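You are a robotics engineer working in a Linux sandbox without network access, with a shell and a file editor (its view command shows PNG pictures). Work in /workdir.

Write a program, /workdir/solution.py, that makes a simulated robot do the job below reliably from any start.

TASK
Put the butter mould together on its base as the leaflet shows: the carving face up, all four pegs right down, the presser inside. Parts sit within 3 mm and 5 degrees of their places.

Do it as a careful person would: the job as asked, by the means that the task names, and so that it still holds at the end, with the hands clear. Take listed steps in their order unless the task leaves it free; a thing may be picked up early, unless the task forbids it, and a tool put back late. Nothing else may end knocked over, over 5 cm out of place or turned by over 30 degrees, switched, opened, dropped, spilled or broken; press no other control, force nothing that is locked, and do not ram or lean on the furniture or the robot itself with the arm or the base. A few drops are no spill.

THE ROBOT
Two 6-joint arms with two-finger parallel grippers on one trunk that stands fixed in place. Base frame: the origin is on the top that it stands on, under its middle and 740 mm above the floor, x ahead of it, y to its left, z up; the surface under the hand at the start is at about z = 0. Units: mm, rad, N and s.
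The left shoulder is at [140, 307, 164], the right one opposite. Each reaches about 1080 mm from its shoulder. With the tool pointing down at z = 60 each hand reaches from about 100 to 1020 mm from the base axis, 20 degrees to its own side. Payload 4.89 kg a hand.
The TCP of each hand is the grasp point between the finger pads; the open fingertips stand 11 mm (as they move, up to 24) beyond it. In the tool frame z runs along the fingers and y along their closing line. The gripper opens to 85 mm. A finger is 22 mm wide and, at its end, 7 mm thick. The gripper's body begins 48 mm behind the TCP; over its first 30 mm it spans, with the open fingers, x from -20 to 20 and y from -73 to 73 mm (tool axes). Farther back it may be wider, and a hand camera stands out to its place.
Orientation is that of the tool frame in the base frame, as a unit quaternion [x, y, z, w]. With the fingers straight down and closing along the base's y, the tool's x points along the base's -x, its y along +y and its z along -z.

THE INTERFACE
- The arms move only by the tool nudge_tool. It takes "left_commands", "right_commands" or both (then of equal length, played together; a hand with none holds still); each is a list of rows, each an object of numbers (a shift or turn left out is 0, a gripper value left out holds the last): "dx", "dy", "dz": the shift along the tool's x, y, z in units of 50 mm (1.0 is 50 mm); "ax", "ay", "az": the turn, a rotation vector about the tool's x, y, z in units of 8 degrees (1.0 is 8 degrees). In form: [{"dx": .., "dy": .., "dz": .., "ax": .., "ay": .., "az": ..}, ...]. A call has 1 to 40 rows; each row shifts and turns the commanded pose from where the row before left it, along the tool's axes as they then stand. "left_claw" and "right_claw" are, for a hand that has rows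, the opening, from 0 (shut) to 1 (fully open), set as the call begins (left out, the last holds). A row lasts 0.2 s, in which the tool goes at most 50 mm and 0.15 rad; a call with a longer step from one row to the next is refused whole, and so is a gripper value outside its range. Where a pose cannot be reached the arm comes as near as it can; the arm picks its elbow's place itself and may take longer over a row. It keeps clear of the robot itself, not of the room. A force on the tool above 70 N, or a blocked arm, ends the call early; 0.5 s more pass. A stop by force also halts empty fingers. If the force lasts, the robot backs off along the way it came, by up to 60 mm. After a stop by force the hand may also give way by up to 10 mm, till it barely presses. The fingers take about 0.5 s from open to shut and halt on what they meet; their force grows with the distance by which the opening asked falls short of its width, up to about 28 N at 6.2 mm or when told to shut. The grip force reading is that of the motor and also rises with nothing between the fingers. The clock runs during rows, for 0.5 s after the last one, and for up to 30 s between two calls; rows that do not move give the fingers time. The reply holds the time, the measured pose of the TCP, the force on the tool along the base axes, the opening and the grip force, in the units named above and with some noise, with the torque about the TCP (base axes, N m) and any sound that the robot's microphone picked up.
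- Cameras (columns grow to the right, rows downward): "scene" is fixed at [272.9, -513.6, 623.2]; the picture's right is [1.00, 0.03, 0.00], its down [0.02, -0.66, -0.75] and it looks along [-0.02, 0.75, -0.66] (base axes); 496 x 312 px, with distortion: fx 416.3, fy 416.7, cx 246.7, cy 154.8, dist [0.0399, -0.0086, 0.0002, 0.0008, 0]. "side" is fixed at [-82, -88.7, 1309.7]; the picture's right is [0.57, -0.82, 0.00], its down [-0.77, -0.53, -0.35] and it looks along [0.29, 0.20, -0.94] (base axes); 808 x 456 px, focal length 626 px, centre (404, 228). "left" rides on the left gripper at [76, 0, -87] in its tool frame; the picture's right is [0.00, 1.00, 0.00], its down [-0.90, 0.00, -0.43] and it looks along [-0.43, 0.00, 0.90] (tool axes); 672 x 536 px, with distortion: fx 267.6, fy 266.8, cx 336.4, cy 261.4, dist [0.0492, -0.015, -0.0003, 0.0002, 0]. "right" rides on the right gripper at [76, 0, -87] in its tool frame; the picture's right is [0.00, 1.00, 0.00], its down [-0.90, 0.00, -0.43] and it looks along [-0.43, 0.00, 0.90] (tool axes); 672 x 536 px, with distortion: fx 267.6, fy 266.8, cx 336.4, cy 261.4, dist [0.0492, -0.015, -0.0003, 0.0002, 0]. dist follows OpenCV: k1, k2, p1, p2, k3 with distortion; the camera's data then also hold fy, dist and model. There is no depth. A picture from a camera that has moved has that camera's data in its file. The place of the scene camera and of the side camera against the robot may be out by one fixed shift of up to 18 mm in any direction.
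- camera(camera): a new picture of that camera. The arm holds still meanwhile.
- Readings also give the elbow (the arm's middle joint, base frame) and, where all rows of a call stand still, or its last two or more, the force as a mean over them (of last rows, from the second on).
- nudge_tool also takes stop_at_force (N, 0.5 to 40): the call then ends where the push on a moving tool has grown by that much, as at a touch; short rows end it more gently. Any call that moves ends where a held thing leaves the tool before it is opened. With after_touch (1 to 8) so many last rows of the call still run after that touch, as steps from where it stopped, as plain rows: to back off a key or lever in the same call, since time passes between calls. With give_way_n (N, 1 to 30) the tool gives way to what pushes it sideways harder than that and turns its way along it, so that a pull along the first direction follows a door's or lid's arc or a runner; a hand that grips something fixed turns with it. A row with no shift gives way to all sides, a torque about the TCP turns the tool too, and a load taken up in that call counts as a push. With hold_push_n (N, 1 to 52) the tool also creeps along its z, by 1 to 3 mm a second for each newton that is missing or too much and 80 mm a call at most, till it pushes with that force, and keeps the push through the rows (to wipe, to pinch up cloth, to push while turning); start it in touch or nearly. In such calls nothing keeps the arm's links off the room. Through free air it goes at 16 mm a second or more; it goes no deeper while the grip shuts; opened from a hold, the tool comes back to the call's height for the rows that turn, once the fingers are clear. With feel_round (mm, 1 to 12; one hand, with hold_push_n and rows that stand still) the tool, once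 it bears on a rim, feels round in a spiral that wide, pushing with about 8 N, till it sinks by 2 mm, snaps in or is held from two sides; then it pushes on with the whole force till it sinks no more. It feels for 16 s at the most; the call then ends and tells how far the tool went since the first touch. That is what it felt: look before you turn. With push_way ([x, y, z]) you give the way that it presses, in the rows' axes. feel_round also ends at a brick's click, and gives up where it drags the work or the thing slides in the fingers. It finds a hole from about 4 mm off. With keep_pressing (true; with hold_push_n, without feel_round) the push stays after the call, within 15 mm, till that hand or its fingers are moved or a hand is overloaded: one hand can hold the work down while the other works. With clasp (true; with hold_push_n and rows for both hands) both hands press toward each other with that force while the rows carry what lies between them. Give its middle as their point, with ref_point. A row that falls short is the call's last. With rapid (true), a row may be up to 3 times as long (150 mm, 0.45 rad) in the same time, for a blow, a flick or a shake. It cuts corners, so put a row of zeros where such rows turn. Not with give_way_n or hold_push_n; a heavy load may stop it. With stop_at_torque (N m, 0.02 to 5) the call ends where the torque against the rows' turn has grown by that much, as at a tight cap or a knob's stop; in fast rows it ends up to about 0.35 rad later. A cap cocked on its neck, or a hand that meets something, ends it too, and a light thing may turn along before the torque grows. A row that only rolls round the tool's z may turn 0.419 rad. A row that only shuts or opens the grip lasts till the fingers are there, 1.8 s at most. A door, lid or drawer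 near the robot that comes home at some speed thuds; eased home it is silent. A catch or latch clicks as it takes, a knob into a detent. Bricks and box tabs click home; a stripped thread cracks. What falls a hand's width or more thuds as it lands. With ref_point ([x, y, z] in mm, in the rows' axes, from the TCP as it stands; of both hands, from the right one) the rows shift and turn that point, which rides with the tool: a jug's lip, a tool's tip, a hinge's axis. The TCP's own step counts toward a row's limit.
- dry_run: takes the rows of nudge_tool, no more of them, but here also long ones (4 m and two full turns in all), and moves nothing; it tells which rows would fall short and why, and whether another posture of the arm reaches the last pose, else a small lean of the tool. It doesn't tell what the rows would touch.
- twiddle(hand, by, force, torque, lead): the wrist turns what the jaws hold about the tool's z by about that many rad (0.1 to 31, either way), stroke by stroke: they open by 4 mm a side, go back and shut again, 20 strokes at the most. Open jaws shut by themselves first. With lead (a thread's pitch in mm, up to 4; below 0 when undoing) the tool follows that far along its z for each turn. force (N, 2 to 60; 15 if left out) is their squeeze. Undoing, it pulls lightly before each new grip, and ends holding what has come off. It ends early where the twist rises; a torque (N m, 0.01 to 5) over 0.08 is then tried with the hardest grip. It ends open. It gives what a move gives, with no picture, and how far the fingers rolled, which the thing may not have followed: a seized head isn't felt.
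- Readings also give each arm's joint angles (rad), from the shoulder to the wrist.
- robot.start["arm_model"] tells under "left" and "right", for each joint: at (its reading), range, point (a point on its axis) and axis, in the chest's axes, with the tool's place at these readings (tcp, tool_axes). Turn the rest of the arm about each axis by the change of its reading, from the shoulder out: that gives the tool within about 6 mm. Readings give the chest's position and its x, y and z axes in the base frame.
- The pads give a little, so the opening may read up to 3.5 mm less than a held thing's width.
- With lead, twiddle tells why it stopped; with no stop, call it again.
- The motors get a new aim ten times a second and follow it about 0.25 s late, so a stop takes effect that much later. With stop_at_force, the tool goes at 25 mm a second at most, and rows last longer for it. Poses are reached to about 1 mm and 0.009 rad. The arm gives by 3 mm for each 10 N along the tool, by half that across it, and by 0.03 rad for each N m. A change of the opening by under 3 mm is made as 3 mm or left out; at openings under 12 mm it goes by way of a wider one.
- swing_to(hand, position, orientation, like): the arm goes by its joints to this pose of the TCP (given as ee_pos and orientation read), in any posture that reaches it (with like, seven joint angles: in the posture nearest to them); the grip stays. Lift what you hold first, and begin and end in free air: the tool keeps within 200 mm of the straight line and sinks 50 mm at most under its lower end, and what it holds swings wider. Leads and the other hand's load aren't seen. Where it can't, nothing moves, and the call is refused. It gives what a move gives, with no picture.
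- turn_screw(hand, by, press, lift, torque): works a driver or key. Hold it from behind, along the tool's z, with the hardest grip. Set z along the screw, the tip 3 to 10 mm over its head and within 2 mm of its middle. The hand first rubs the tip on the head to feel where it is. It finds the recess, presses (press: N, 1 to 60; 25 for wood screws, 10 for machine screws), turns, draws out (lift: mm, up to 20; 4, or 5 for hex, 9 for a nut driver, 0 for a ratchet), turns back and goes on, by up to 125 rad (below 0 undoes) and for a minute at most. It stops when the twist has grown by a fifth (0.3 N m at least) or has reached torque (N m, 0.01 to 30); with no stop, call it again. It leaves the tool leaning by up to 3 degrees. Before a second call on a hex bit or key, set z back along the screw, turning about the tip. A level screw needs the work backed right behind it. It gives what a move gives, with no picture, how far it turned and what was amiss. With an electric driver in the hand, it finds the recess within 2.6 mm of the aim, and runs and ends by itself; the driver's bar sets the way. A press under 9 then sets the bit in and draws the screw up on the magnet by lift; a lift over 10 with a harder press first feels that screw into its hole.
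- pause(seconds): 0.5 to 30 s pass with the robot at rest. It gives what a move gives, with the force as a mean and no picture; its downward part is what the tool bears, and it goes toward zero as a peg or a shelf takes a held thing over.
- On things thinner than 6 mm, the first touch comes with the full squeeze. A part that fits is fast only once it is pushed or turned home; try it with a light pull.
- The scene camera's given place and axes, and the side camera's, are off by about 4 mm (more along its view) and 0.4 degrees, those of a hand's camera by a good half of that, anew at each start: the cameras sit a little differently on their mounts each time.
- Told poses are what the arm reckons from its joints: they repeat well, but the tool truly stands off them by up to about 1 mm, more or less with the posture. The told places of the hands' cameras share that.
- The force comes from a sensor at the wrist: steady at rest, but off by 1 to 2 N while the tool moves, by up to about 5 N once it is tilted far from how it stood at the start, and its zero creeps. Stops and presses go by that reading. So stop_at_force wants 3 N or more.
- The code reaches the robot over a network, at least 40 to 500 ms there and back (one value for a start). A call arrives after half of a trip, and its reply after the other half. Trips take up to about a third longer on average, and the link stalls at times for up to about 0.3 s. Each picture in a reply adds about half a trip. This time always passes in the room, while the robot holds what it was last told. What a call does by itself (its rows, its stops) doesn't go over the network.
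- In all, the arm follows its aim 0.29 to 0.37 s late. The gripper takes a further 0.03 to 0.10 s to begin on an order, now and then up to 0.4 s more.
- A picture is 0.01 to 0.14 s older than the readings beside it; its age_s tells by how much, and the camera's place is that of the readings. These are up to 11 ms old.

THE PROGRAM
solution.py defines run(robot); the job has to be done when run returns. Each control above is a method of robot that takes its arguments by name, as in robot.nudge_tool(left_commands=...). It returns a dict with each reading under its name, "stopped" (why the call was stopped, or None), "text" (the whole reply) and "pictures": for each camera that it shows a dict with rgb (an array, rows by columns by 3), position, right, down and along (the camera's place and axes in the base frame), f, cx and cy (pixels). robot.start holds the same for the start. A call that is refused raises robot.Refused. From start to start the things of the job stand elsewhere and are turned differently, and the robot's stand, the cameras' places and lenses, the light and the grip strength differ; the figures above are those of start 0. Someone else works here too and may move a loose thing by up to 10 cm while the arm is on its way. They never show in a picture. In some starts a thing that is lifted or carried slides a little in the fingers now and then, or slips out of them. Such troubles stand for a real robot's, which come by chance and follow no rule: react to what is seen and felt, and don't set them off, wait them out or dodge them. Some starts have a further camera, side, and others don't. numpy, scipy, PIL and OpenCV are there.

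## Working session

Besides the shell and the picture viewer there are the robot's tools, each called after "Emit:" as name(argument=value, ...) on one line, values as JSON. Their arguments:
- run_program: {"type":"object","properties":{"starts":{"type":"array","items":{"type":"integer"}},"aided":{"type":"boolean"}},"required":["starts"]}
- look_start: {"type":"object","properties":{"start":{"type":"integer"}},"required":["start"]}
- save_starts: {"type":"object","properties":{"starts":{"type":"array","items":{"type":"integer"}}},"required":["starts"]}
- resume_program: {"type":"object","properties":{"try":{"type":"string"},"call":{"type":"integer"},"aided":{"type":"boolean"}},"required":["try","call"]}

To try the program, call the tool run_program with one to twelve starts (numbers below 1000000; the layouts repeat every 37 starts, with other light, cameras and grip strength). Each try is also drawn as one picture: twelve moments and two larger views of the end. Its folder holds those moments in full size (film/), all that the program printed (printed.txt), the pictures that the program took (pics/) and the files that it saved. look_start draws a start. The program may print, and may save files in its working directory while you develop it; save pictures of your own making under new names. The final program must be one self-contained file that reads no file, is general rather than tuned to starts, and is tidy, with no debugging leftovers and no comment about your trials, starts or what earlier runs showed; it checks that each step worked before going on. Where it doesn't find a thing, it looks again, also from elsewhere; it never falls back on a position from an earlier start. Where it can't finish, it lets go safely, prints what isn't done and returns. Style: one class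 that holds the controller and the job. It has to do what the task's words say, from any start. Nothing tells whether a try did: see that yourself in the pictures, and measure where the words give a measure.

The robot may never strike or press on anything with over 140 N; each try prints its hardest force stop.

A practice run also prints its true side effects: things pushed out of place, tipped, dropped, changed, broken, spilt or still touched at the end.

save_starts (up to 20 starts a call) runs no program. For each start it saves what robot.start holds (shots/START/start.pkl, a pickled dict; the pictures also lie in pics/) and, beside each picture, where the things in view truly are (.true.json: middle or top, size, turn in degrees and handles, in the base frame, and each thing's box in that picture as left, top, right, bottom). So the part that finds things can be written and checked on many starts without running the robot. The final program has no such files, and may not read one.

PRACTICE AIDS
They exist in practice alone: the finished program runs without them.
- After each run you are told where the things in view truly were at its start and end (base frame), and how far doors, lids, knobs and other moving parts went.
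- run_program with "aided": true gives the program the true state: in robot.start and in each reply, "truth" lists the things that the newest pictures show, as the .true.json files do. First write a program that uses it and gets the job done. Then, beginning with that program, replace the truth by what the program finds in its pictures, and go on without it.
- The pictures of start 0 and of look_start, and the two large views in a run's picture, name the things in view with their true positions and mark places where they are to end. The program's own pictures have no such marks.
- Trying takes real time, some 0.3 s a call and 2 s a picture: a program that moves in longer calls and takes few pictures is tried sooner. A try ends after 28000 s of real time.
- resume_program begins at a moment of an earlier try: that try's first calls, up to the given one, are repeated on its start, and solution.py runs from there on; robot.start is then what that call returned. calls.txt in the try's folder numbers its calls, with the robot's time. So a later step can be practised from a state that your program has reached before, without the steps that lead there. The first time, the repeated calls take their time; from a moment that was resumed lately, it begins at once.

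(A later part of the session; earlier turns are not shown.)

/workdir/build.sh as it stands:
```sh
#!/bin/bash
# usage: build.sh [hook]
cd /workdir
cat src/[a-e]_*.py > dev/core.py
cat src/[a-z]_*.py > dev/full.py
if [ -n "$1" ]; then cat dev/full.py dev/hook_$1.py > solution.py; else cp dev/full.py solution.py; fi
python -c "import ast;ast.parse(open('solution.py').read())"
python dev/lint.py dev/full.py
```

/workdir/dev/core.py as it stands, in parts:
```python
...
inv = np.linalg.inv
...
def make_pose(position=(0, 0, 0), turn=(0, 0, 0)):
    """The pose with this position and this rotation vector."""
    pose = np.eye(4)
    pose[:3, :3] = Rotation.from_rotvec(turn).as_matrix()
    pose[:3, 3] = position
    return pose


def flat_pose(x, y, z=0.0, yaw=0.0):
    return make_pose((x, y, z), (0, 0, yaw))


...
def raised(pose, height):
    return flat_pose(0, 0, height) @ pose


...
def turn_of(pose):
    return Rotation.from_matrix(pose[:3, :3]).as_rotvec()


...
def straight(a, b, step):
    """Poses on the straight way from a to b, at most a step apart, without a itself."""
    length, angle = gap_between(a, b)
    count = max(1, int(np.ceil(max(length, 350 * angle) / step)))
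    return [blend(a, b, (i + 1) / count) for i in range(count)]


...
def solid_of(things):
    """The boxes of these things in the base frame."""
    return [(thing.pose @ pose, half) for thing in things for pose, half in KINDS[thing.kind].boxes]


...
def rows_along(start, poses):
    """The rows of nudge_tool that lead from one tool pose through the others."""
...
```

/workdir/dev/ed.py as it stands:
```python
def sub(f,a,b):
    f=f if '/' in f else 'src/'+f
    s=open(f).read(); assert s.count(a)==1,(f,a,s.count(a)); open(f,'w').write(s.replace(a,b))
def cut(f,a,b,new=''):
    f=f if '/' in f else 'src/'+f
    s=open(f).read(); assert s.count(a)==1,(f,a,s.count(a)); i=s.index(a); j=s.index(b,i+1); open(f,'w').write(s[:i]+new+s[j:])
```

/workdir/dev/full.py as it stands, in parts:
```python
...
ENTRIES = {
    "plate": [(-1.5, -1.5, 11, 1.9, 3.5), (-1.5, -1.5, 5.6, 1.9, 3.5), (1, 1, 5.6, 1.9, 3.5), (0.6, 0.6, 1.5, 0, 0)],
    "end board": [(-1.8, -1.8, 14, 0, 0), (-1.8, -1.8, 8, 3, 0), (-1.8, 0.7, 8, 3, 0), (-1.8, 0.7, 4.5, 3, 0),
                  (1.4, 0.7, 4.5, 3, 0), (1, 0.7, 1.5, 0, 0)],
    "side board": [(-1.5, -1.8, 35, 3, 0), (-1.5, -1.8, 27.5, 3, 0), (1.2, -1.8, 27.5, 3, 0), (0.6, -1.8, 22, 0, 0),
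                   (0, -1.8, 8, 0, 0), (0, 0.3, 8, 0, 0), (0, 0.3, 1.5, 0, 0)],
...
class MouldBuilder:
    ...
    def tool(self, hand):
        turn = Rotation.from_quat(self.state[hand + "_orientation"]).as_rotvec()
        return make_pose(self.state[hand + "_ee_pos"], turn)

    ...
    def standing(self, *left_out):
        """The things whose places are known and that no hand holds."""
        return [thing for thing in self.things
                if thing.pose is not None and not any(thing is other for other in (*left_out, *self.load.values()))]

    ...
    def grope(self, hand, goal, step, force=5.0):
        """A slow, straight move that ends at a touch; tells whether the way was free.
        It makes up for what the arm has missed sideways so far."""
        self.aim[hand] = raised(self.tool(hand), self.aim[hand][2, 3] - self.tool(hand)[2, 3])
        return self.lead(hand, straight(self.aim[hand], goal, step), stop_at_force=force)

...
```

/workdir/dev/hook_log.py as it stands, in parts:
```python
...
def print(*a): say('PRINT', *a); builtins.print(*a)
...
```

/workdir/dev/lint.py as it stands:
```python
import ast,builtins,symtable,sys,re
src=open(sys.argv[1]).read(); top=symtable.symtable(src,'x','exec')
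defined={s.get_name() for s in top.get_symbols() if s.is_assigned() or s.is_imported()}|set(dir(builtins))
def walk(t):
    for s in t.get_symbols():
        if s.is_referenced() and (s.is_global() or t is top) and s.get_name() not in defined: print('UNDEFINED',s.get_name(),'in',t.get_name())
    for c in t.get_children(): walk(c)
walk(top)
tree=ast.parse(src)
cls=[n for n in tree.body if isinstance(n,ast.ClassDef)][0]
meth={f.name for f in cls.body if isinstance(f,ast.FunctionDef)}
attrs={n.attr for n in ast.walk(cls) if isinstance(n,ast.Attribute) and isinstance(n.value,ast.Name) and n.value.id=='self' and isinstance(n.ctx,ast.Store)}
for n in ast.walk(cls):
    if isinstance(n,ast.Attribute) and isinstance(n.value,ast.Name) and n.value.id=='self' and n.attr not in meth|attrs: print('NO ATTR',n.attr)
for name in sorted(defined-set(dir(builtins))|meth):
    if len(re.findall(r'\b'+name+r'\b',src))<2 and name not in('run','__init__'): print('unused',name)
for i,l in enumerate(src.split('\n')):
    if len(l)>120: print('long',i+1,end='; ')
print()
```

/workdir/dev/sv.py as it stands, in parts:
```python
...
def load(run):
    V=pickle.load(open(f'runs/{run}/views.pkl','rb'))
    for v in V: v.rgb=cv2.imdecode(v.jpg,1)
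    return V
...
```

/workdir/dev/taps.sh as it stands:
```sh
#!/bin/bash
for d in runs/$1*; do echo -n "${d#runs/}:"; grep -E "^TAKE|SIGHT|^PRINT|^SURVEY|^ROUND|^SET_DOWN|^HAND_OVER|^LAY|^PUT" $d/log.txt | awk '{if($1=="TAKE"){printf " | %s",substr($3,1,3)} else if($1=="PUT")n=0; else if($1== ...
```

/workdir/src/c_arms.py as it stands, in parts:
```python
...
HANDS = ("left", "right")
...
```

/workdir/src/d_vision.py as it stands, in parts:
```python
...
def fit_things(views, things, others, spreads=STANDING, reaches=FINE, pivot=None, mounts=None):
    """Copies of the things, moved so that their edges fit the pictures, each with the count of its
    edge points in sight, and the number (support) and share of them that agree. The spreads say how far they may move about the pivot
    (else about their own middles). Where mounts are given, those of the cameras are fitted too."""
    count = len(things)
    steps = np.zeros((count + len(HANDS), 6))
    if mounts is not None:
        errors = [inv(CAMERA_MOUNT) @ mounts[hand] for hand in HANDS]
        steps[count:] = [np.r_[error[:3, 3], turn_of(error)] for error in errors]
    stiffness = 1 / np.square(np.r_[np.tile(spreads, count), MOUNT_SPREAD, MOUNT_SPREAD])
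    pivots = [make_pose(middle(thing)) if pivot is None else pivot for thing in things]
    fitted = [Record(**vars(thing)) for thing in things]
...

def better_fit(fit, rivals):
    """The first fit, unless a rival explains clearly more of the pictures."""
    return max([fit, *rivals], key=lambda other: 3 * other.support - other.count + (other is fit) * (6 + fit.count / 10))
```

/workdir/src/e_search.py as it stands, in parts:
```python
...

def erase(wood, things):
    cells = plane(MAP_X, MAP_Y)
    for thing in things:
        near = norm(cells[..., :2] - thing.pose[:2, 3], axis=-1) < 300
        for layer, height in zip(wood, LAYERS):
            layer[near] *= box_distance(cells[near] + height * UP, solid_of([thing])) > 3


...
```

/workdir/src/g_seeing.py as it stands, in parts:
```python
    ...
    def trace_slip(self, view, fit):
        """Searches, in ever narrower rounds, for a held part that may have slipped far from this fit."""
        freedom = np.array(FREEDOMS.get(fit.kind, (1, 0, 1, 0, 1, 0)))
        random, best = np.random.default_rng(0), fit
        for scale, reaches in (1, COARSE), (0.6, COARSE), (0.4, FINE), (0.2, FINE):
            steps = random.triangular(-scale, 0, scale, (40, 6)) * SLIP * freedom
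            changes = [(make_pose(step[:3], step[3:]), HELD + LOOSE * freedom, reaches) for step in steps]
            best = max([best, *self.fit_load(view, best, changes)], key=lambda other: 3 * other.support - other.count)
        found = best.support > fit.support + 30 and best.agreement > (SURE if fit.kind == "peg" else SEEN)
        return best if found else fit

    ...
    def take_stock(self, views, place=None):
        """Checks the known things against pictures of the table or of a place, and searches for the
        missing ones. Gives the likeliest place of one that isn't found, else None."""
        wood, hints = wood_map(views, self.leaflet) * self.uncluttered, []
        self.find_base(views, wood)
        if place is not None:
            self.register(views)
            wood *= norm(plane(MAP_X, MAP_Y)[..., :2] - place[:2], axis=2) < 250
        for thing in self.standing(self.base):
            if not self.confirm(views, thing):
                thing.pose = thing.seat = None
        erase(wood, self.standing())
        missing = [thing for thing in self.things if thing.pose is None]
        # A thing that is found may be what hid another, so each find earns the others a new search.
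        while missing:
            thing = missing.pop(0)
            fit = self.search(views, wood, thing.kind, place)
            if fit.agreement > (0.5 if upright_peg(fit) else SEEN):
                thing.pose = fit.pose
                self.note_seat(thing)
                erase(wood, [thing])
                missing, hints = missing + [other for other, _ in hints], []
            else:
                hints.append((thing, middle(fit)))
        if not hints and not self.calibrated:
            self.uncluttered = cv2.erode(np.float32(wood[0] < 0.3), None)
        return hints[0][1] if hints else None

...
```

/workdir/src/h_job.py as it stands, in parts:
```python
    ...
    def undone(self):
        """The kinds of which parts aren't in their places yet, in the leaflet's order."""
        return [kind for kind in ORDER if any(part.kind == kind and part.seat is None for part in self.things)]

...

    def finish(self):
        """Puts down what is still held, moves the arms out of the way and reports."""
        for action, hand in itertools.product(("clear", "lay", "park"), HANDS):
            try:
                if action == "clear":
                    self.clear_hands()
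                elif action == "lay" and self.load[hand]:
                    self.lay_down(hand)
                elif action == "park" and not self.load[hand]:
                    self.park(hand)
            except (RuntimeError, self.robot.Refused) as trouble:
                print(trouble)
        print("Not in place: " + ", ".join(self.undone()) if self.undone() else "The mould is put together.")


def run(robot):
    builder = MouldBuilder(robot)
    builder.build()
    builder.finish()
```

View /workdir/a.png

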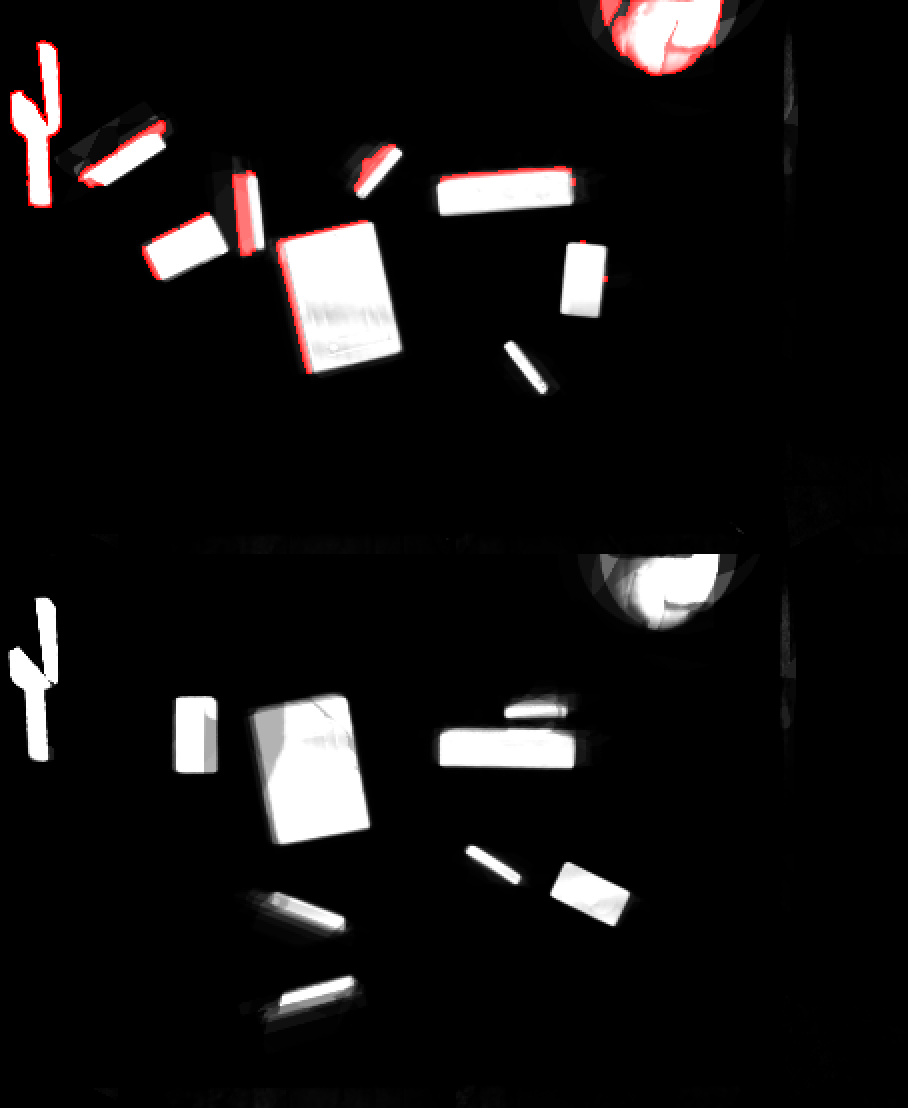

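```bash
cd /workdir && python - <<'EOF'
import sys; sys.path[:0]=['dev']
from ed import *
sub('src/e_search.py','def erase(wood, things):','def erase(wood, things, margin=3):')
sub('src/e_search.py','solid_of([thing])) > 3','solid_of([thing])) > margin')
sub('src/g_seeing.py','''            self.uncluttered = cv2''','''            erase(wood, self.standing(), 50)
            self.uncluttered = cv2''')
sub('src/d_vision.py','''    """Copies of the things, moved so that their edges fit the pictures, each with the count of its
    edge points in sight, and the number (support) and share of them that agree. The spreads say how far they may move about the pivot
    (else about their own middles). Where mounts are given, those of the cameras are fitted too."""''','''    """Copies of the things, moved so that their edges fit the pictures, each with the count of its edge
    points in sight, and the number (support) and share (agreement) of them that lie on edges. The spreads
    say how far the things may move about the pivot, else about their own middles. Where mounts are given,
    those of the cameras are fitted too."""''')
sub('src/d_vision.py','''    return max([fit, *rivals], key=lambda other: 3 * other.support - other.count + (other is fit) * (6 + fit.count / 10))''','''    return max([fit, *rivals], key=lambda other: evidence(other) + (other is fit) * (6 + fit.count / 10))''')
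sub('src/d_vision.py','''def better_fit(''','''def evidence(fit):
    return 3 * fit.support - fit.count


def better_fit(''')
sub('src/g_seeing.py','key=lambda other: 3 * other.support - other.count)','key=evidence)')
cut('src/h_job.py','    def finish(self):','def run(robot):','''    def finish(self):
        """Puts down what is still held, moves the arms out of the way and reports."""
        steps = [self.clear_hands]
        for hand in HANDS:
            steps += [functools.partial(self.lay_down, hand), self.clear_hands] if self.load[hand] else []
        for step in steps + [functools.partial(self.park, hand) for hand in HANDS]:
            try:
                step()
            except (RuntimeError, self.robot.Refused) as trouble:
                print(trouble)
        print("Not in place: " + ", ".join(self.undone()) if self.undone() else "The mould is put together.")


''')
EOF
./build.sh log; cat src/c_arms.py | sed -n 1,206p | grep -n -E "^def |^[A-Z_]+ ?(,|=)" | cut -c1-150
```

```text
5:HANDS = ("left", "right")
6:OTHER = {"left": "right", "right": "left"}
7:MIRROR = {"left": np.array([1.0, -1.0, 1.0]), "right": np.ones(3)}
8:SHOULDER = np.array([60.0, -420.0, 164.0])
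9:UPPER_ARM, FOREARM, SIDE_STEP, WRIST_STEP, TOOL_LENGTH = 425.0, 392.0, 134.0, 100.0, 242.0
10:JOINT_LOW = np.array([-2.9, -1.5, 0.3, -1.0, 0.5, -3.0])
11:JOINT_HIGH = np.array([2.9, 1.9, 2.8, 3.6, 2.6, 3.0])
12:JOINT_LEVER = np.array([800.0, 800.0, 550.0, 350.0, 300.0, 130.0])
13:FULL_OPENING = 85.0
15:LINK_RADII = np.array([60, 60, 50, 55, 38, 40, 40, 40, 38, 20, 20, 15, 12.0])
16:GUARD_RADII = LINK_RADII + [20, 20, 22, 44, 20, 20, 20, 20, 20, 20, 20, 20, 20]
17:COLUMN, SHOULDER_LINK, UPPER_LINK, FORE_LINK, WRIST_LINKS, HAND_LINKS = 0, 1, 2, 4, (5, 6, 7), range(8, 13)
18:HAND_CAPSULES = np.array([[(0, 0, -140), (0, 0, -85)], [(80, -5, -98), (80, 5, -98)],
21:MAST = np.array([[(0, 0, 100), (-190, 0, 1000)], [(0, 0, 0), (0, 0, 20)], [(-85, 0, 100), (45, 0, 100)]], float)
22:MAST_RADII = np.array([17.0, 50.0, 30.0])
23:BRACKET = box((-114, 76), 31, (88, 113))
24:OWN_PAIRS = np.array(
28:PARKS = grid((-0.8, -1.57, 0.0, -2.2, -2.8, 0.8, 1.6, 2.4), [-0.3], [0.65], [0.35], [np.pi / 2], [0])
29:TRAVEL_GAP = 15.0
32:def arm_body(hand, joints):
60:def ride(tools, points):
65:def solve_arm(hand, pose):
88:def segment_distance(first, second):
99:def capsule_gap(first, first_radii, second, second_radii):
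105:def tip_reach(opening):
110:def hand_balls(opening):
122:def body_gap(hand, joints, other_joints, balls):
142:def room_gap(hand, joints, balls, boxes):
154:def joint_line(start, goal, step=25.0):
159:def find_way(start, goal, spare):
198:def rows_along(start, poses):
```

Emit:
run_program(starts=[44,45,100,101,102,103,104,105], aided=true)

```text
start 44: the program ran to its end; ended at 735 s after 339 calls; force stops 0; side effects: none; picture: runs/031_start44/film.png
truly, at the start (base frame, mm): mould base middle [298.0, 0.0, 13.0], turned -91.0 degrees; carved plate middle [89.0, 217.0, 7.0], turned 111.0 degrees; end board middle [84.0, -125.0, 28.0], turned 2.0 degrees; side board middle [327.0, 225.0, 28.0], turned -94.0 degrees; end board middle [139.0, 28.0, 28.0], turned -107.0 degrees; side board middle [480.0, 148.0, 28.0], turned 104.0 degrees; corner peg middle [360.0, -167.0, 49.0], turned -78.0 degrees; corner peg middle [371.0, -216.0, 49.0], turned -78.0 degrees; corner peg middle [382.0, -265.0, 49.0], turned -78.0 degrees; corner peg middle [392.0, -314.0, 49.0], turned -78.0 degrees; butter presser middle [200.0, -404.0, 42.0], turned -106.0 degrees; peg block middle [376.0, -240.0, 18.0], turned -78.0 degrees; buttermilk basin middle [650.0, -510.0, 43.0], turned -90.0 degrees; leaflet middle [660.0, 89.0, 133.0], turned -89.0 degrees
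truly, at the end (base frame, mm): mould base middle [298.0, 1.0, 13.0], turned -90.0 degrees; carved plate middle [298.0, 1.0, 25.0], turned 90.0 degrees; end board middle [297.0, -63.0, 50.0], turned 0.0 degrees; side board middle [260.0, 1.0, 50.0], turned -90.0 degrees; end board middle [298.0, 64.0, 50.0], turned 180.0 degrees; side board middle [336.0, 0.0, 50.0], turned 90.0 degrees; corner peg middle [260.0, -62.0, 53.0], turned -169.0 degrees; corner peg middle [260.0, 64.0, 53.0], turned -90.0 degrees; corner peg middle [336.0, -62.0, 53.0], turned 19.0 degrees; corner peg middle [336.0, 63.0, 53.0], turned -150.0 degrees; butter presser middle [299.0, -1.0, 74.0], turned -90.0 degrees
the side board slipped out of the left hand
The mould is put together.

start 45: the program ran to its end; ended at 641 s after 302 calls; force stops 0; side effects: none; picture: runs/031_start45/film.png
truly, at the start (base frame, mm): mould base middle [203.0, 134.0, 13.0], turned -17.0 degrees; carved plate middle [455.0, 164.0, 7.0], turned 93.0 degrees; end board middle [550.0, -205.0, 28.0], turned 21.0 degrees; side board middle [210.0, 332.0, 28.0], turned 69.0 degrees; end board middle [285.0, -32.0, 28.0], turned -107.0 degrees; side board middle [406.0, 435.0, 28.0], turned -134.0 degrees; corner peg middle [400.0, -8.0, 49.0], turned -92.0 degrees; corner peg middle [398.0, -58.0, 49.0], turned -92.0 degrees; corner peg middle [397.0, -108.0, 49.0], turned -92.0 degrees; corner peg middle [396.0, -158.0, 49.0], turned -92.0 degrees; butter presser middle [320.0, -251.0, 42.0], turned 174.0 degrees; leaflet middle [624.0, 85.0, 133.0], turned -88.0 degrees; buttermilk basin middle [650.0, -360.0, 43.0], turned -90.0 degrees; peg block middle [398.0, -83.0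, 18.0], turned -92.0 degrees; butter paddle middle [530.0, 574.0, 7.0], turned 93.0 degrees
truly, at the end (base frame, mm): mould base middle [204.0, 136.0, 13.0], turned -17.0 degrees; carved plate middle [204.0, 136.0, 25.0], turned 163.0 degrees; end board middle [144.0, 154.0, 50.0], turned 73.0 degrees; side board middle [216.0, 172.0, 50.0], turned -17.0 degrees; end board middle [265.0, 118.0, 50.0], turned -107.0 degrees; side board middle [193.0, 99.0, 50.0], turned 163.0 degrees; corner peg middle [133.0, 118.0, 53.0], turned -107.0 degrees; corner peg middle [253.0, 81.0, 53.0], turned 163.0 degrees; corner peg middle [276.0, 154.0, 53.0], turned 161.0 degrees; corner peg middle [155.0, 191.0, 53.0], turned -17.0 degrees; butter presser middle [204.0, 135.0, 74.0], turned 163.0 degrees
The mould is put together.

start 100: the program ran to its end; ended at 711 s after 299 calls; force stops 0; side effects: none; picture: runs/031_start100/film.png
truly, at the start (base frame, mm): mould base middle [190.0, 230.0, 13.0], turned 28.0 degrees; carved plate middle [401.0, 163.0, 7.0], turned 71.0 degrees; end board middle [333.0, 35.0, 28.0], turned 55.0 degrees; side board middle [506.0, 466.0, 28.0], turned -133.0 degrees; end board middle [206.0, 3.0, 28.0], turned -83.0 degrees; side board middle [426.0, 277.0, 28.0], turned 162.0 degrees; corner peg middle [414.0, 44.0, 49.0], turned -83.0 degrees; corner peg middle [419.0, -6.0, 49.0], turned -83.0 degrees; corner peg middle [425.0, -55.0, 49.0], turned -83.0 degrees; corner peg middle [431.0, -105.0, 49.0], turned -83.0 degrees; butter presser middle [204.0, -212.0, 42.0], turned 37.0 degrees; leaflet middle [640.0, 104.0, 133.0], turned -91.0 degrees; peg block middle [422.0, -31.0, 18.0], turned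 -83.0 degrees; buttermilk basin middle [650.0, -310.0, 43.0], turned -90.0 degrees
truly, at the end (base frame, mm): mould base middle [191.0, 232.0, 13.0], turned 27.0 degrees; carved plate middle [191.0, 232.0, 25.0], turned 27.0 degrees; end board middle [135.0, 203.0, 50.0], turned 117.0 degrees; side board middle [173.0, 266.0, 50.0], turned 28.0 degrees; end board middle [247.0, 262.0, 50.0], turned -63.0 degrees; side board middle [208.0, 198.0, 50.0], turned 27.0 degrees; corner peg middle [153.0, 170.0, 53.0], turned -63.0 degrees; corner peg middle [264.0, 228.0, 53.0], turned 28.0 degrees; corner peg middle [229.0, 296.0, 53.0], turned -93.0 degrees; corner peg middle [118.0, 237.0, 53.0], turned -32.0 degrees; butter presser middle [193.0, 232.0, 74.0], turned 27.0 degrees
The mould is put together.

start 101: the program ran to its end; ended at 677 s after 318 calls; force stops 0; side effects: none; picture: runs/031_start101/film.png
truly, at the start (base frame, mm): mould base middle [228.0, 108.0, 13.0], turned -68.0 degrees; carved plate middle [168.0, 303.0, 7.0], turned -141.0 degrees; end board middle [417.0, 157.0, 28.0], turned 115.0 degrees; side board middle [318.0, 291.0, 28.0], turned 35.0 degrees; end board middle [167.0, -72.0, 28.0], turned -158.0 degrees; side board middle [279.0, 518.0, 28.0], turned -25.0 degrees; corner peg middle [435.0, 25.0, 49.0], turned -96.0 degrees; corner peg middle [430.0, -24.0, 49.0], turned -96.0 degrees; corner peg middle [424.0, -74.0, 49.0], turned -96.0 degrees; corner peg middle [419.0, -124.0, 49.0], turned -96.0 degrees; butter presser middle [182.0, -197.0, 42.0], turned 0.0 degrees; leaflet middle [630.0, 130.0, 133.0], turned -87.0 degrees; buttermilk basin middle [650.0, -310.0, 43.0], turned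 -90.0 degrees; peg block middle [427.0, -49.0, 18.0], turned -96.0 degrees
truly, at the end (base frame, mm): mould base middle [229.0, 108.0, 13.0], turned -68.0 degrees; carved plate middle [229.0, 107.0, 25.0], turned 112.0 degrees; end board middle [205.0, 166.0, 50.0], turned 22.0 degrees; side board middle [264.0, 122.0, 50.0], turned -68.0 degrees; end board middle [252.0, 49.0, 50.0], turned -158.0 degrees; side board middle [193.0, 94.0, 50.0], turned -68.0 degrees; corner peg middle [217.0, 35.0, 53.0], turned -68.0 degrees; corner peg middle [287.0, 63.0, 53.0], turned 112.0 degrees; corner peg middle [241.0, 181.0, 53.0], turned -158.0 degrees; corner peg middle [170.0, 153.0, 53.0], turned -99.0 degrees; butter presser middle [229.0, 108.0, 74.0], turned 112.0 degrees
The mould is put together.

start 102: the program ran to its end; ended at 833 s after 368 calls; force stops 0; side effects: none; picture: runs/031_start102/film.png
truly, at the start (base frame, mm): mould base middle [205.0, 53.0, 13.0], turned -162.0 degrees; carved plate middle [187.0, 277.0, 7.0], turned 158.0 degrees; end board middle [447.0, -200.0, 28.0], turned 26.0 degrees; side board middle [407.0, 249.0, 28.0], turned -100.0 degrees; end board middle [280.0, -137.0, 28.0], turned 118.0 degrees; side board middle [483.0, 202.0, 28.0], turned -69.0 degrees; corner peg middle [373.0, 85.0, 49.0], turned -73.0 degrees; corner peg middle [387.0, 37.0, 49.0], turned -73.0 degrees; corner peg middle [402.0, -11.0, 49.0], turned -73.0 degrees; corner peg middle [417.0, -59.0, 49.0], turned -73.0 degrees; butter presser middle [320.0, -328.0, 42.0], turned -52.0 degrees; leaflet middle [650.0, 66.0, 133.0], turned -86.0 degrees; buttermilk basin middle [650.0, -360.0, 43.0], turned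 -90.0 degrees; peg block middle [395.0, 13.0, 18.0], turned -73.0 degrees; chicory canister middle [690.0, -680.0, 67.0], turned -82.0 degrees
truly, at the end (base frame, mm): mould base middle [203.0, 53.0, 13.0], turned -162.0 degrees; carved plate middle [203.0, 53.0, 25.0], turned -162.0 degrees; end board middle [263.0, 72.0, 50.0], turned 108.0 degrees; side board middle [192.0, 90.0, 50.0], turned -162.0 degrees; end board middle [143.0, 34.0, 50.0], turned 107.0 degrees; side board middle [214.0, 17.0, 50.0], turned -162.0 degrees; corner peg middle [155.0, -2.0, 53.0], turned -72.0 degrees; corner peg middle [132.0, 70.0, 53.0], turned -102.0 degrees; corner peg middle [252.0, 109.0, 53.0], turned -72.0 degrees; corner peg middle [275.0, 36.0, 53.0], turned -160.0 degrees; butter presser middle [204.0, 53.0, 74.0], turned 18.0 degrees
the plate isn't where it was
the end board isn't where it was
The mould is put together.

start 103: the program ran to its end; ended at 935 s after 382 calls; force stops 0; side effects: none; picture: runs/031_start103/film.png
truly, at the start (base frame, mm): mould base middle [228.0, 259.0, 13.0], turned -89.0 degrees; carved plate middle [212.0, 470.0, 7.0], turned 114.0 degrees; end board middle [262.0, -104.0, 28.0], turned 160.0 degrees; side board middle [362.0, 359.0, 28.0], turned 60.0 degrees; end board middle [290.0, 51.0, 28.0], turned 135.0 degrees; side board middle [454.0, 366.0, 28.0], turned -99.0 degrees; corner peg middle [435.0, 19.0, 49.0], turned -84.0 degrees; corner peg middle [440.0, -31.0, 49.0], turned -84.0 degrees; corner peg middle [445.0, -81.0, 49.0], turned -84.0 degrees; corner peg middle [451.0, -130.0, 49.0], turned -84.0 degrees; butter presser middle [201.0, -225.0, 42.0], turned -172.0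 degrees; peg block middle [443.0, -56.0, 18.0], turned -84.0 degrees; leaflet middle [609.0, 66.0, 133.0], turned -91.0 degrees; buttermilk basin middle [650.0, -310.0, 43.0], turned -90.0 degrees; butter paddle middle [530.0, 624.0, 7.0], turned 93.0 degrees
truly, at the end (base frame, mm): mould base middle [229.0, 260.0, 13.0], turned -90.0 degrees; carved plate middle [229.0, 259.0, 25.0], turned 90.0 degrees; end board middle [228.0, 323.0, 50.0], turned -179.0 degrees; side board middle [267.0, 260.0, 50.0], turned 91.0 degrees; end board middle [229.0, 196.0, 50.0], turned -180.0 degrees; side board middle [191.0, 259.0, 50.0], turned -90.0 degrees; corner peg middle [267.0, 197.0, 53.0], turned 150.0 degrees; corner peg middle [191.0, 196.0, 53.0], turned -70.0 degrees; corner peg middle [190.0, 322.0, 53.0], turned -30.0 degrees; corner peg middle [266.0, 323.0, 53.0], turned -90.0 degrees; butter presser middle [228.0, 259.0, 74.0], turned -90.0 degrees
the plate slipped out of the right hand
the plate slipped out of the right hand
the presser isn't where it was
The mould is put together.

start 104: the program ran to its end; ended at 803 s after 339 calls; force stops 0; side effects: none; picture: runs/031_start104/film.png
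truly, at the start (base frame, mm): mould base middle [275.0, 129.0, 13.0], turned 11.0 degrees; carved plate middle [39.0, 209.0, 7.0], turned -6.0 degrees; end board middle [159.0, -12.0, 28.0], turned -159.0 degrees; side board middle [338.0, 342.0, 28.0], turned 58.0 degrees; end board middle [66.0, -93.0, 28.0], turned 106.0 degrees; side board middle [447.0, 356.0, 28.0], turned 92.0 degrees; corner peg middle [286.0, -32.0, 49.0], turned -63.0 degrees; corner peg middle [308.0, -77.0, 49.0], turned -63.0 degrees; corner peg middle [331.0, -122.0, 49.0], turned -63.0 degrees; corner peg middle [353.0, -166.0, 49.0], turned -63.0 degrees; butter presser middle [221.0, -272.0, 42.0], turned 153.0 degrees; leaflet middle [568.0, -19.0, 133.0], turned -86.0 degrees; buttermilk basin middle [600.0, -360.0, 43.0], turned -90.0 degrees; chicory canister middle [640.0, -680.0, 67.0], turned -82.0 degrees; peg block middle [319.0, -99.0, 18.0], turned -63.0 degrees
truly, at the end (base frame, mm): mould base middle [277.0, 128.0, 13.0], turned 11.0 degrees; carved plate middle [276.0, 128.0, 25.0], turned 11.0 degrees; end board middle [215.0, 116.0, 50.0], turned -79.0 degrees; side board middle [270.0, 165.0, 50.0], turned 11.0 degrees; end board middle [339.0, 139.0, 50.0], turned 101.0 degrees; side board middle [284.0, 90.0, 50.0], turned 11.0 degrees; corner peg middle [208.0, 153.0, 53.0], turned -81.0 degrees; corner peg middle [222.0, 79.0, 53.0], turned -90.0 degrees; corner peg middle [332.0, 177.0, 53.0], turned 67.0 degrees; corner peg middle [346.0, 103.0, 53.0], turned -45.0 degrees; butter presser middle [277.0, 127.0, 74.0], turned -169.0 degrees
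The mould is put together.

start 105: the program ran to its end; ended at 878 s after 376 calls; force stops 0; side effects: none; picture: runs/031_start105/film.png
truly, at the start (base frame, mm): mould base middle [301.0, -127.0, 13.0], turned 93.0 degrees; carved plate middle [110.0, -89.0, 7.0], turned 127.0 degrees; end board middle [55.0, -226.0, 28.0], turned -153.0 degrees; side board middle [236.0, 142.0, 28.0], turned -17.0 degrees; end board middle [164.0, -226.0, 28.0], turned -64.0 degrees; side board middle [598.0, 9.0, 28.0], turned -13.0 degrees; corner peg middle [453.0, -250.0, 49.0], turned -97.0 degrees; corner peg middle [447.0, -300.0, 49.0], turned -97.0 degrees; corner peg middle [441.0, -349.0, 49.0], turned -97.0 degrees; corner peg middle [435.0, -399.0, 49.0], turned -97.0 degrees; butter presser middle [343.0, -480.0, 42.0], turned -90.0 degrees; buttermilk basin middle [650.0, -610.0, 43.0], turned -90.0 degrees; leaflet middle [630.0, -247.0, 133.0], turned -89.0 degrees; peg block middle [444.0, -324.0, 18.0], turned -97.0 degrees; chicory canister middle [690.0, -930.0, 67.0], turned -82.0 degrees
truly, at the end (base frame, mm): mould base middle [299.0, -126.0, 13.0], turned 92.0 degrees; carved plate middle [299.0, -126.0, 25.0], turned 92.0 degrees; end board middle [297.0, -63.0, 50.0], turned -177.0 degrees; side board middle [338.0, -124.0, 50.0], turned 92.0 degrees; end board middle [302.0, -189.0, 50.0], turned 2.0 degrees; side board middle [261.0, -127.0, 50.0], turned 92.0 degrees; corner peg middle [340.0, -187.0, 53.0], turned 86.0 degrees; corner peg middle [259.0, -64.0, 53.0], turned -144.0 degrees; corner peg middle [335.0, -61.0, 53.0], turned 149.0 degrees; corner peg middle [264.0, -191.0, 53.0], turned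 -54.0 degrees; butter presser middle [299.0, -126.0, 74.0], turned 93.0 degrees
the presser doesn't go into its place
The mould is put together.
```

```bash
cd /workdir && dev/taps.sh 031; grep -n -A60 "^TAKE.*presser" runs/031_start105/log.txt | grep -v "base a" | cut -c1-165 | sed -n 12,60p
```

```text
031_start100: SURVEY | pla 0.3 | end 0.1 | end 0.8 | sid 0.0 | sid 0.1 | peg 1.3 | peg 1.0 | peg 0.7 | peg 1.5 | pre 38.6 0.2 ROUND [ The mould is put together.]
031_start101: SURVEY | pla SET_DOWN | pla 0.3 | end 0.4 | end 0.4 | sid 0.1 | sid 0.4 | peg 0.4 | peg 1.2 | peg 0.6 | peg 1.1 | pre 39.1 0.1 ROUND [ The mould is put together.]
031_start102: SURVEY | pla [ the plate isn't where it was] ROUND | pla 0.3 | end [ the end board isn't where it was] ROUND | end 0.8 | end 0.7 | sid -0.0 | sid 0.6 | peg 0.6 | peg 1.3 | peg 0.7 | peg 0.9 | pre 43.7 43.5 42.7 44.4 50.8 38.8 -1.4 ROUND [ The mould is put together.]
031_start103: SURVEY | pla [ the plate slipped out of the right hand] ROUND | pla [ the plate slipped out of the right hand] ROUND | pla 0.6 | end 0.4 | end 6.7 -0.2 | sid 0.0 | sid -0.0 | peg 0.1 | peg -0.1 | peg 0.2 | peg 0.0 | pre [ the presser isn't where it was] ROUND | pre 38.8 0.7 ROUND [ The mould is put together.]
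031_start104: SURVEY | pla 3.4 0.3 | end 0.5 | end -0.0 | sid 29.2 -0.2 | sid 0.5 | peg -0.4 | peg -0.4 | peg 0.7 | peg -0.0 | pre 42.3 42.9 41.9 44.0 45.4 37.7 -0.6 ROUND [ The mould is put together.]
031_start105: SURVEY | pla 0.4 | end 1.6 | end 1.8 | sid 0.1 | sid 1.1 | peg -0.0 | peg -0.4 | peg -1.0 | peg -0.4 | pre 40.2 40.1 42.9 43.5 53.6 42.2 40.5 42.4 [ the presser doesn't go into its place] ROUND 44.6 41.1 41.4 39.6 0.2 ROUND [ The mould is put together.]
031_start44: SURVEY | pla 1.5 | end 0.1 | end 0.2 | sid [ the side board slipped out of the left hand] ROUND | sid 0.1 | sid 22.3 3.8 4.2 1.2 | peg 65.7 0.8 | peg 0.2 | peg 0.0 | peg -0.5 | pre 38.8 -0.7 ROUND [ The mould is put together.]
031_start45: SURVEY | pla 0.1 | end -0.0 | end 1.2 | sid -0.3 | sid 0.3 | peg 0.6 | peg 0.8 | peg 0.3 | peg -0.4 | pre 38.7 -0.3 ROUND [ The mould is put together.]
622-  #263 t529.5 r rows13 {'stop_at': 5.0} pos [ 343.3 -480.1   83. ] F [-0.6 -0.2  0. ] w 41.6 g 0 
623-  #264 t531.2 r rows4 {'right_c': 0.0} pos [ 343.3 -480.    83.2] F [-0.9  0.   0.4] w 31.9 g 27 
624-  #265 look v77
625-    fit v77 presser a0.82 n127 at [ 342.26 -479.62   -0.98] step [-0.59  0.08  0.1  -0.01  0.43 -0.14]
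626-  #266 t534.7 r rows13  pos [ 343.2 -479.6  205. ] F [ 0.2 -0.4 -1.3] w 31.9 g 27 
627-PUT right
628-TRAVEL right
629-  #267 t538.3 r rows14  pos [ 300.6 -124.8  203.1] F [-0.1 -0.4 -0.6] w 31.9 g 27 
630-  #268 look v78
631-    fit v78 presser a0.63 n126 at [ 300.18 -125.12  119.14] step [-0.28 -0.03  0.07 -0.04  0.19 -0.15]
634-    SIGHT presser h 87.4 [ 0.15 -1.16 87.05  0.04  0.39  0.06]
635-  #269 t540.1 r rows4  pos [ 300.3 -125.4  182.2] F [ 0.1 -0.4 -0.2] w 31.9 g 27 
636-  #270 look v79
637-    fit v79 presser a0.60 n126 at [ 300.07 -124.49   98.43] step [-0.06 -0.3   0.04 -0.22  0.04 -0.07]
638-    TRACE presser a0.60->0.60 n126 [ 0.  0.  0. -0. -0. -0.]
641-    SIGHT presser h 66.6 [ 1.04 -1.1  66.39 -0.09 -0.2   0.03]
642-  #271 t546.2 r rows14 {'stop_at': 5.0} pos [ 293.9 -123.1  169.4] F [ 0.4 -0.4 -1.1] w 31.9 g 27 
643-  #272 t548.5 r rows8 {'stop_at': 5.0} pos [ 292.9 -123.6  162.1] F [ 0.1 -0.5 -0.5] w 31.9 g 27 
644-  #273 t550.0 r rows4 {'stop_at': 5.0} pos [ 290.6 -121.6  162.9] F [ 0.3 -0.6 -1.4] w 31.9 g 27 
645-  #274 t557.7 r rows35 {'stop_at': 5.0} pos [ 297.5 -124.5  159.7] F [-0.5 -0.2 -0.1] w 31.9 g 27 
646-  #275 t559.6 r rows6 {'stop_at': 5.0} pos [ 299.4 -126.4  154.8] F [ 0.2 -0.4 -1. ] w 31.9 g 27 
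647-  #276 look v80
648-    fit v80 presser a0.65 n107 at [ 298.56 -126.04   70.32] step [-0.14 -0.09  0.   -0.08  0.09  0.02]
649-    RIVAL presser a0.65->0.73 n127 [ 1.77 -0.06 -0.01 -0.04 -1.4   0.08]
652-    SIGHT presser h 40.2 [ 1.54  0.43 38.63  0.27 -1.48  0.11]
653-  #277 t567.3 r rows33 {'stop_at': 5.0} pos [ 291.2 -130.5  164.1] F [-0.2 -0.1 -1.3] w 31.9 g 26 
654-  #278 t575.6 r rows38 {'stop_at': 5.0} pos [ 297.8 -126.6  160.2] F [-0.1  0.  -0.9] w 31.9 g 27 
655-  #279 t577.5 r rows6 {'stop_at': 5.0} pos [ 299.8 -125.4  155.8] F [-0.6 -0.1 -0.2] w 31.9 g 26 
656-  #280 look v81
657-    fit v81 presser a0.76 n127 at [ 299.22 -124.82   71.77] step [-0.38 -0.01  0.06 -0.02  0.26  0.01]
660-    SIGHT presser h 40.1 [ 0.59 -0.28 39.85  0.03 -0.21  0.27]
661-  #281 t585.8 r rows36 {'stop_at': 5.0} pos [ 306.9 -120.9  165.5] F [-0.1 -0.9 -0.7] w 31.9 g 27 
662-  #282 t593.4 r rows34 {'stop_at': 5.0} pos [ 300.6 -125.3  162.6] F [ 0.   0.  -0.7] w 31.9 g 28 
663-  #283 t595.3 r rows6 {'stop_at': 5.0} pos [ 299.5 -125.2  158.5] F [ 0.  -0.3 -0.4] w 31.9 g 27 
664-  #284 look v82
665-    fit v82 presser a0.70 n127 at [ 299.05 -124.71   74.38] step [ 0.09 -0.11 -0.02 -0.09 -0.06 -0.  ]
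668-    SIGHT presser h 42.9 [ 0.9  -0.16 42.55 -0.11 -0.3  -0.15]
669-  #285 t599.3 r rows15 {'stop_at': 5.0} pos [ 303.8 -126.8  174.3] F [-0.3  0.3 -1.2] w 31.9 g 26 
670-  #286 t601.9 r rows8 {'stop_at': 5.0} pos [ 304.3 -127.4  167.2] F [ 0.  -0.3 -1. ] w 31.9 g 27 
671-  #287 t603.8 r rows6 {'stop_at': 5.0} pos [ 307.8 -130.7  167. ] F [-0.4  0.  -0.2] w 31.9 g 27 
```

```bash
cd /workdir && cat > dev/hook_drift.py <<'EOF'

def run(robot):
    np.set_printoptions(suppress=True, precision=2, linewidth=200)
    m = MouldBuilder.__new__(MouldBuilder); m.state = robot.start; h = 'right'
    f = open('log.txt', 'w')
    aim = m.tool(h)
    def mv(goal, step, **o):
        nonlocal aim
        m.state = robot.nudge_tool(right_commands=rows_along(aim, straight(aim, goal, step)), **o)
        d = goal[:3, 3] - aim[:3, 3]; aim = goal
        print(o, 'step', d, 'err', m.tool(h)[:3, 3] - aim[:3, 3], np.degrees(turn_of(inv(aim) @ m.tool(h))), m.state['stopped'] or '', file=f, flush=True)
    mv(raised(aim, 30), 10)
    for o in ({}, dict(stop_at_force=5)):
        for i in range(4): mv(raised(aim, -4), 1, **o)
        for i in range(4): mv(raised(aim, 4), 1, **o)
        for s in (1, -1, 1, -1): mv(flat_pose(3 * s, 3 * s) @ aim, 1, **o)
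        for s in (1, -1, 1, -1): mv(aim @ make_pose((0, 0, 116)) @ make_pose(turn=(0.087 * s, 0.05 * s, 0)) @ make_pose((0, 0, -116)), 1, **o)
EOF
./build.sh drift
```

```text
(no output)
```

Emit:
resume_program(try="031_start105", call=270, aided=true)

```text
start 105: the program ran to its end; ended at 643 s after 33 calls; force stops 0; side effects: bm presser is still touched; picture: runs/032_start105/film.png
truly, at the start (base frame, mm): mould base middle [301.0, -127.0, 13.0], turned 93.0 degrees; carved plate middle [110.0, -89.0, 7.0], turned 127.0 degrees; end board middle [55.0, -226.0, 28.0], turned -153.0 degrees; side board middle [236.0, 142.0, 28.0], turned -17.0 degrees; end board middle [164.0, -226.0, 28.0], turned -64.0 degrees; side board middle [598.0, 9.0, 28.0], turned -13.0 degrees; corner peg middle [453.0, -250.0, 49.0], turned -97.0 degrees; corner peg middle [447.0, -300.0, 49.0], turned -97.0 degrees; corner peg middle [441.0, -349.0, 49.0], turned -97.0 degrees; corner peg middle [435.0, -399.0, 49.0], turned -97.0 degrees; butter presser middle [343.0, -480.0, 42.0], turned -90.0 degrees; buttermilk basin middle [650.0, -610.0, 43.0], turned -90.0 degrees; leaflet middle [630.0, -247.0, 133.0], turned -89.0 degrees; peg block middle [444.0, -324.0, 18.0], turned -97.0 degrees; chicory canister middle [690.0, -930.0, 67.0], turned -82.0 degrees
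truly, at the end (base frame, mm): mould base middle [299.0, -126.0, 13.0], turned 92.0 degrees; carved plate middle [299.0, -126.0, 25.0], turned 92.0 degrees; end board middle [296.0, -62.0, 50.0], turned -178.0 degrees; side board middle [337.0, -123.0, 50.0], turned 93.0 degrees; end board middle [302.0, -188.0, 50.0], turned 3.0 degrees; side board middle [261.0, -127.0, 50.0], turned 93.0 degrees; corner peg middle [340.0, -186.0, 53.0], turned 91.0 degrees; corner peg middle [258.0, -64.0, 53.0], turned -147.0 degrees; corner peg middle [334.0, -60.0, 53.0], turned 152.0 degrees; corner peg middle [265.0, -190.0, 53.0], turned -58.0 degrees; butter presser middle [300.0, -125.0, 171.0], turned -88.0 degrees; peg block middle [444.0, -324.0, 18.0], turned -96.0 degrees; leaflet middle [630.0, -247.0, 133.0], turned -89.0 degrees
```

```bash
cd /workdir && cat runs/032_start105/log.txt; sed -n 196,206p src/c_arms.py
```

```text
{} step [ 0.  0. 30.] err [-0.2 -0.2 -0.2] [-0. -0.  0.] 
{} step [ 0.  0. -4.] err [-0.2 -0.4  0.2] [-0. -0.  0.] 
{} step [ 0.  0. -4.] err [ 0.1 -0.2 -0.4] [-0. -0.  0.] 
{} step [ 0.  0. -4.] err [-0.2 -0.3 -0.4] [-0. -0.  0.] 
{} step [ 0.  0. -4.] err [ 0.  -0.2  0. ] [-0. -0.  0.] 
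{} step [0. 0. 4.] err [-0.2 -0.2  0.1] [-0. -0.  0.] 
{} step [0. 0. 4.] err [-0.3 -0.3 -0.4] [-0. -0.  0.] 
{} step [0. 0. 4.] err [-0.3 -0.4  0. ] [-0. -0.  0.] 
{} step [0. 0. 4.] err [-0.3 -0.2 -0.1] [-0. -0.  0.] 
{} step [3. 3. 0.] err [-0.1 -0.4 -0.5] [-0. -0.  0.] 
{} step [-3. -3.  0.] err [ 0.1 -0.1 -0.5] [-0. -0.  0.] 
{} step [3. 3. 0.] err [ 0.  -0.3 -0.1] [-0. -0.  0.] 
{} step [-3. -3.  0.] err [ 0.2 -0.2  0. ] [-0. -0.  0.] 
{} step [-10.3    5.39  -0.46] err [-0.6   1.11 -0.24] [-0.1   0.22 -0.2 ] 
{} step [10.3  -5.39  0.46] err [-0.5  0.1  0. ] [-0.08 -0.08 -0.16] 
{} step [-10.3    5.39  -0.46] err [-0.9   1.41 -0.44] [-0.17  0.14 -0.2 ] 
{} step [10.3  -5.39  0.46] err [ 0.7 -0.1 -0.4] [-0.09  0.4   0.  ] 
{'stop_at_force': 5} step [ 0.  0. -4.] err [ 0.6 -0.2 -0.1] [-0.09  0.4   0.  ] 
{'stop_at_force': 5} step [ 0.  0. -4.] err [ 0.7 -0.2  0.5] [-0.09  0.4   0.  ] 
{'stop_at_force': 5} step [ 0.  0. -4.] err [ 0.1  0.4 -0.3] [-0.09  0.4   0.  ] 
{'stop_at_force': 5} step [ 0.  0. -4.] err [-0.2  0.2 -0.1] [-0.09  0.4   0.  ] 
{'stop_at_force': 5} step [0. 0. 4.] err [-0.2  0.5 -0.2] [-0.09  0.4   0.  ] 
{'stop_at_force': 5} step [0. 0. 4.] err [ 0.2  0.3 -0.1] [-0.09  0.4   0.  ] 
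{'stop_at_force': 5} step [0. 0. 4.] err [-0.1  0.4 -0.3] [-0.09  0.4   0.  ] 
{'stop_at_force': 5} step [0. 0. 4.] err [-0.1  0.3 -0.3] [-0.09  0.4   0.  ] 
{'stop_at_force': 5} step [3. 3. 0.] err [-0.1  0.1  0.1] [-0.09  0.4   0.  ] 
{'stop_at_force': 5} step [-3. -3.  0.] err [-0.1  0.3 -0.3] [-0.09  0.4   0.  ] 
{'stop_at_force': 5} step [3. 3. 0.] err [-0.1  0.2  0. ] [-0.09  0.4   0.  ] 
{'stop_at_force': 5} step [-3. -3.  0.] err [-0.3 -0.   0.1] [-0.09  0.4   0.  ] 
{'stop_at_force': 5} step [-10.3    5.39  -0.46] err [-1.2   0.91 -0.14] [-0.25 -0.1  -0.02] 
{'stop_at_force': 5} step [10.3  -5.39  0.46] err [-0.3  0.2  0.3] [-0.    0.16  0.  ] 
{'stop_at_force': 5} step [-10.3    5.39  -0.46] err [-0.9   1.11 -0.14] [-0.1   0.23 -0.04] 
{'stop_at_force': 5} step [10.3  -5.39  0.46] err [ 0.1  0.  -0.1] [-0.08  0.08  0.  ] 


def rows_along(start, poses):
    """The rows of nudge_tool that lead from one tool pose through the others."""
    rows = []
    for a, b in zip([start, *poses], poses):
        step = inv(a) @ b
        values = np.r_[step[:3, 3] / 50, np.degrees(turn_of(step)) / 8]
        rows.append(dict(zip(("dx", "dy", "dz", "ax", "ay", "az"), map(float, values))))
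    return rows
```

```bash
cd /workdir && cat > dev/hook_drift.py <<'EOF'

def run(robot):
    np.set_printoptions(suppress=True, precision=2, linewidth=200)
    m = MouldBuilder.__new__(MouldBuilder); m.state = robot.start; h = 'right'; m.load = {}
    f = open('log.txt', 'w')
    m.aim = {h: m.tool(h)}; C = [m.tool(h)]
    class R:
        def nudge_tool(s, right_commands, **o):
            for r in right_commands: C[0] = C[0] @ make_pose(50 * np.array([r['dx'], r['dy'], r['dz']]), np.radians(8 * np.array([r['ax'], r['ay'], r['az']])))
            return robot.nudge_tool(right_commands=right_commands, **o)
    m.robot = R()
    grip = make_pose((0, 0, 116), (0, np.pi, 0)); target = raised(m.tool(h) @ grip, -66 + 30)
    for corner in np.array([(1, 1), (-1, 1), (1, -1)]):
        for x, y, z, pitch, roll in ENTRIES['presser']:
            lean = np.radians((-corner[1] * roll, corner[0] * pitch, 0))
            goal = target @ make_pose((*(corner * (x, y)), z), lean) @ inv(grip)
            m.grope(h, goal, 1.0); T = m.tool(h)
            print(z, 'T-goal', T[:3, 3] - goal[:3, 3], np.degrees(turn_of(inv(goal) @ T)), 'T-C', T[:3, 3] - C[0][:3, 3], np.degrees(turn_of(inv(C[0]) @ T)), m.state['stopped'] or '', file=f, flush=True)
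EOF
./build.sh drift
```

```text
(no output)
```

Emit:
resume_program(try="031_start105", call=270, aided=true)

```text
start 105: the program ran to its end; ended at 605 s after 15 calls; force stops 0; side effects: bm presser is still touched; picture: runs/033_start105/film.png
truly, at the start (base frame, mm): mould base middle [301.0, -127.0, 13.0], turned 93.0 degrees; carved plate middle [110.0, -89.0, 7.0], turned 127.0 degrees; end board middle [55.0, -226.0, 28.0], turned -153.0 degrees; side board middle [236.0, 142.0, 28.0], turned -17.0 degrees; end board middle [164.0, -226.0, 28.0], turned -64.0 degrees; side board middle [598.0, 9.0, 28.0], turned -13.0 degrees; corner peg middle [453.0, -250.0, 49.0], turned -97.0 degrees; corner peg middle [447.0, -300.0, 49.0], turned -97.0 degrees; corner peg middle [441.0, -349.0, 49.0], turned -97.0 degrees; corner peg middle [435.0, -399.0, 49.0], turned -97.0 degrees; butter presser middle [343.0, -480.0, 42.0], turned -90.0 degrees; buttermilk basin middle [650.0, -610.0, 43.0], turned -90.0 degrees; leaflet middle [630.0, -247.0, 133.0], turned -89.0 degrees; peg block middle [444.0, -324.0, 18.0], turned -97.0 degrees; chicory canister middle [690.0, -930.0, 67.0], turned -82.0 degrees
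truly, at the end (base frame, mm): mould base middle [299.0, -126.0, 13.0], turned 92.0 degrees; carved plate middle [299.0, -126.0, 25.0], turned 92.0 degrees; end board middle [296.0, -62.0, 50.0], turned -178.0 degrees; side board middle [337.0, -123.0, 50.0], turned 93.0 degrees; end board middle [302.0, -188.0, 50.0], turned 3.0 degrees; side board middle [261.0, -127.0, 50.0], turned 93.0 degrees; corner peg middle [340.0, -186.0, 53.0], turned 91.0 degrees; corner peg middle [258.0, -64.0, 53.0], turned -147.0 degrees; corner peg middle [334.0, -60.0, 53.0], turned 152.0 degrees; corner peg middle [265.0, -190.0, 53.0], turned -58.0 degrees; butter presser middle [300.0, -126.0, 149.0], turned -88.0 degrees; peg block middle [444.0, -324.0, 18.0], turned -96.0 degrees; leaflet middle [630.0, -247.0, 133.0], turned -89.0 degrees
```

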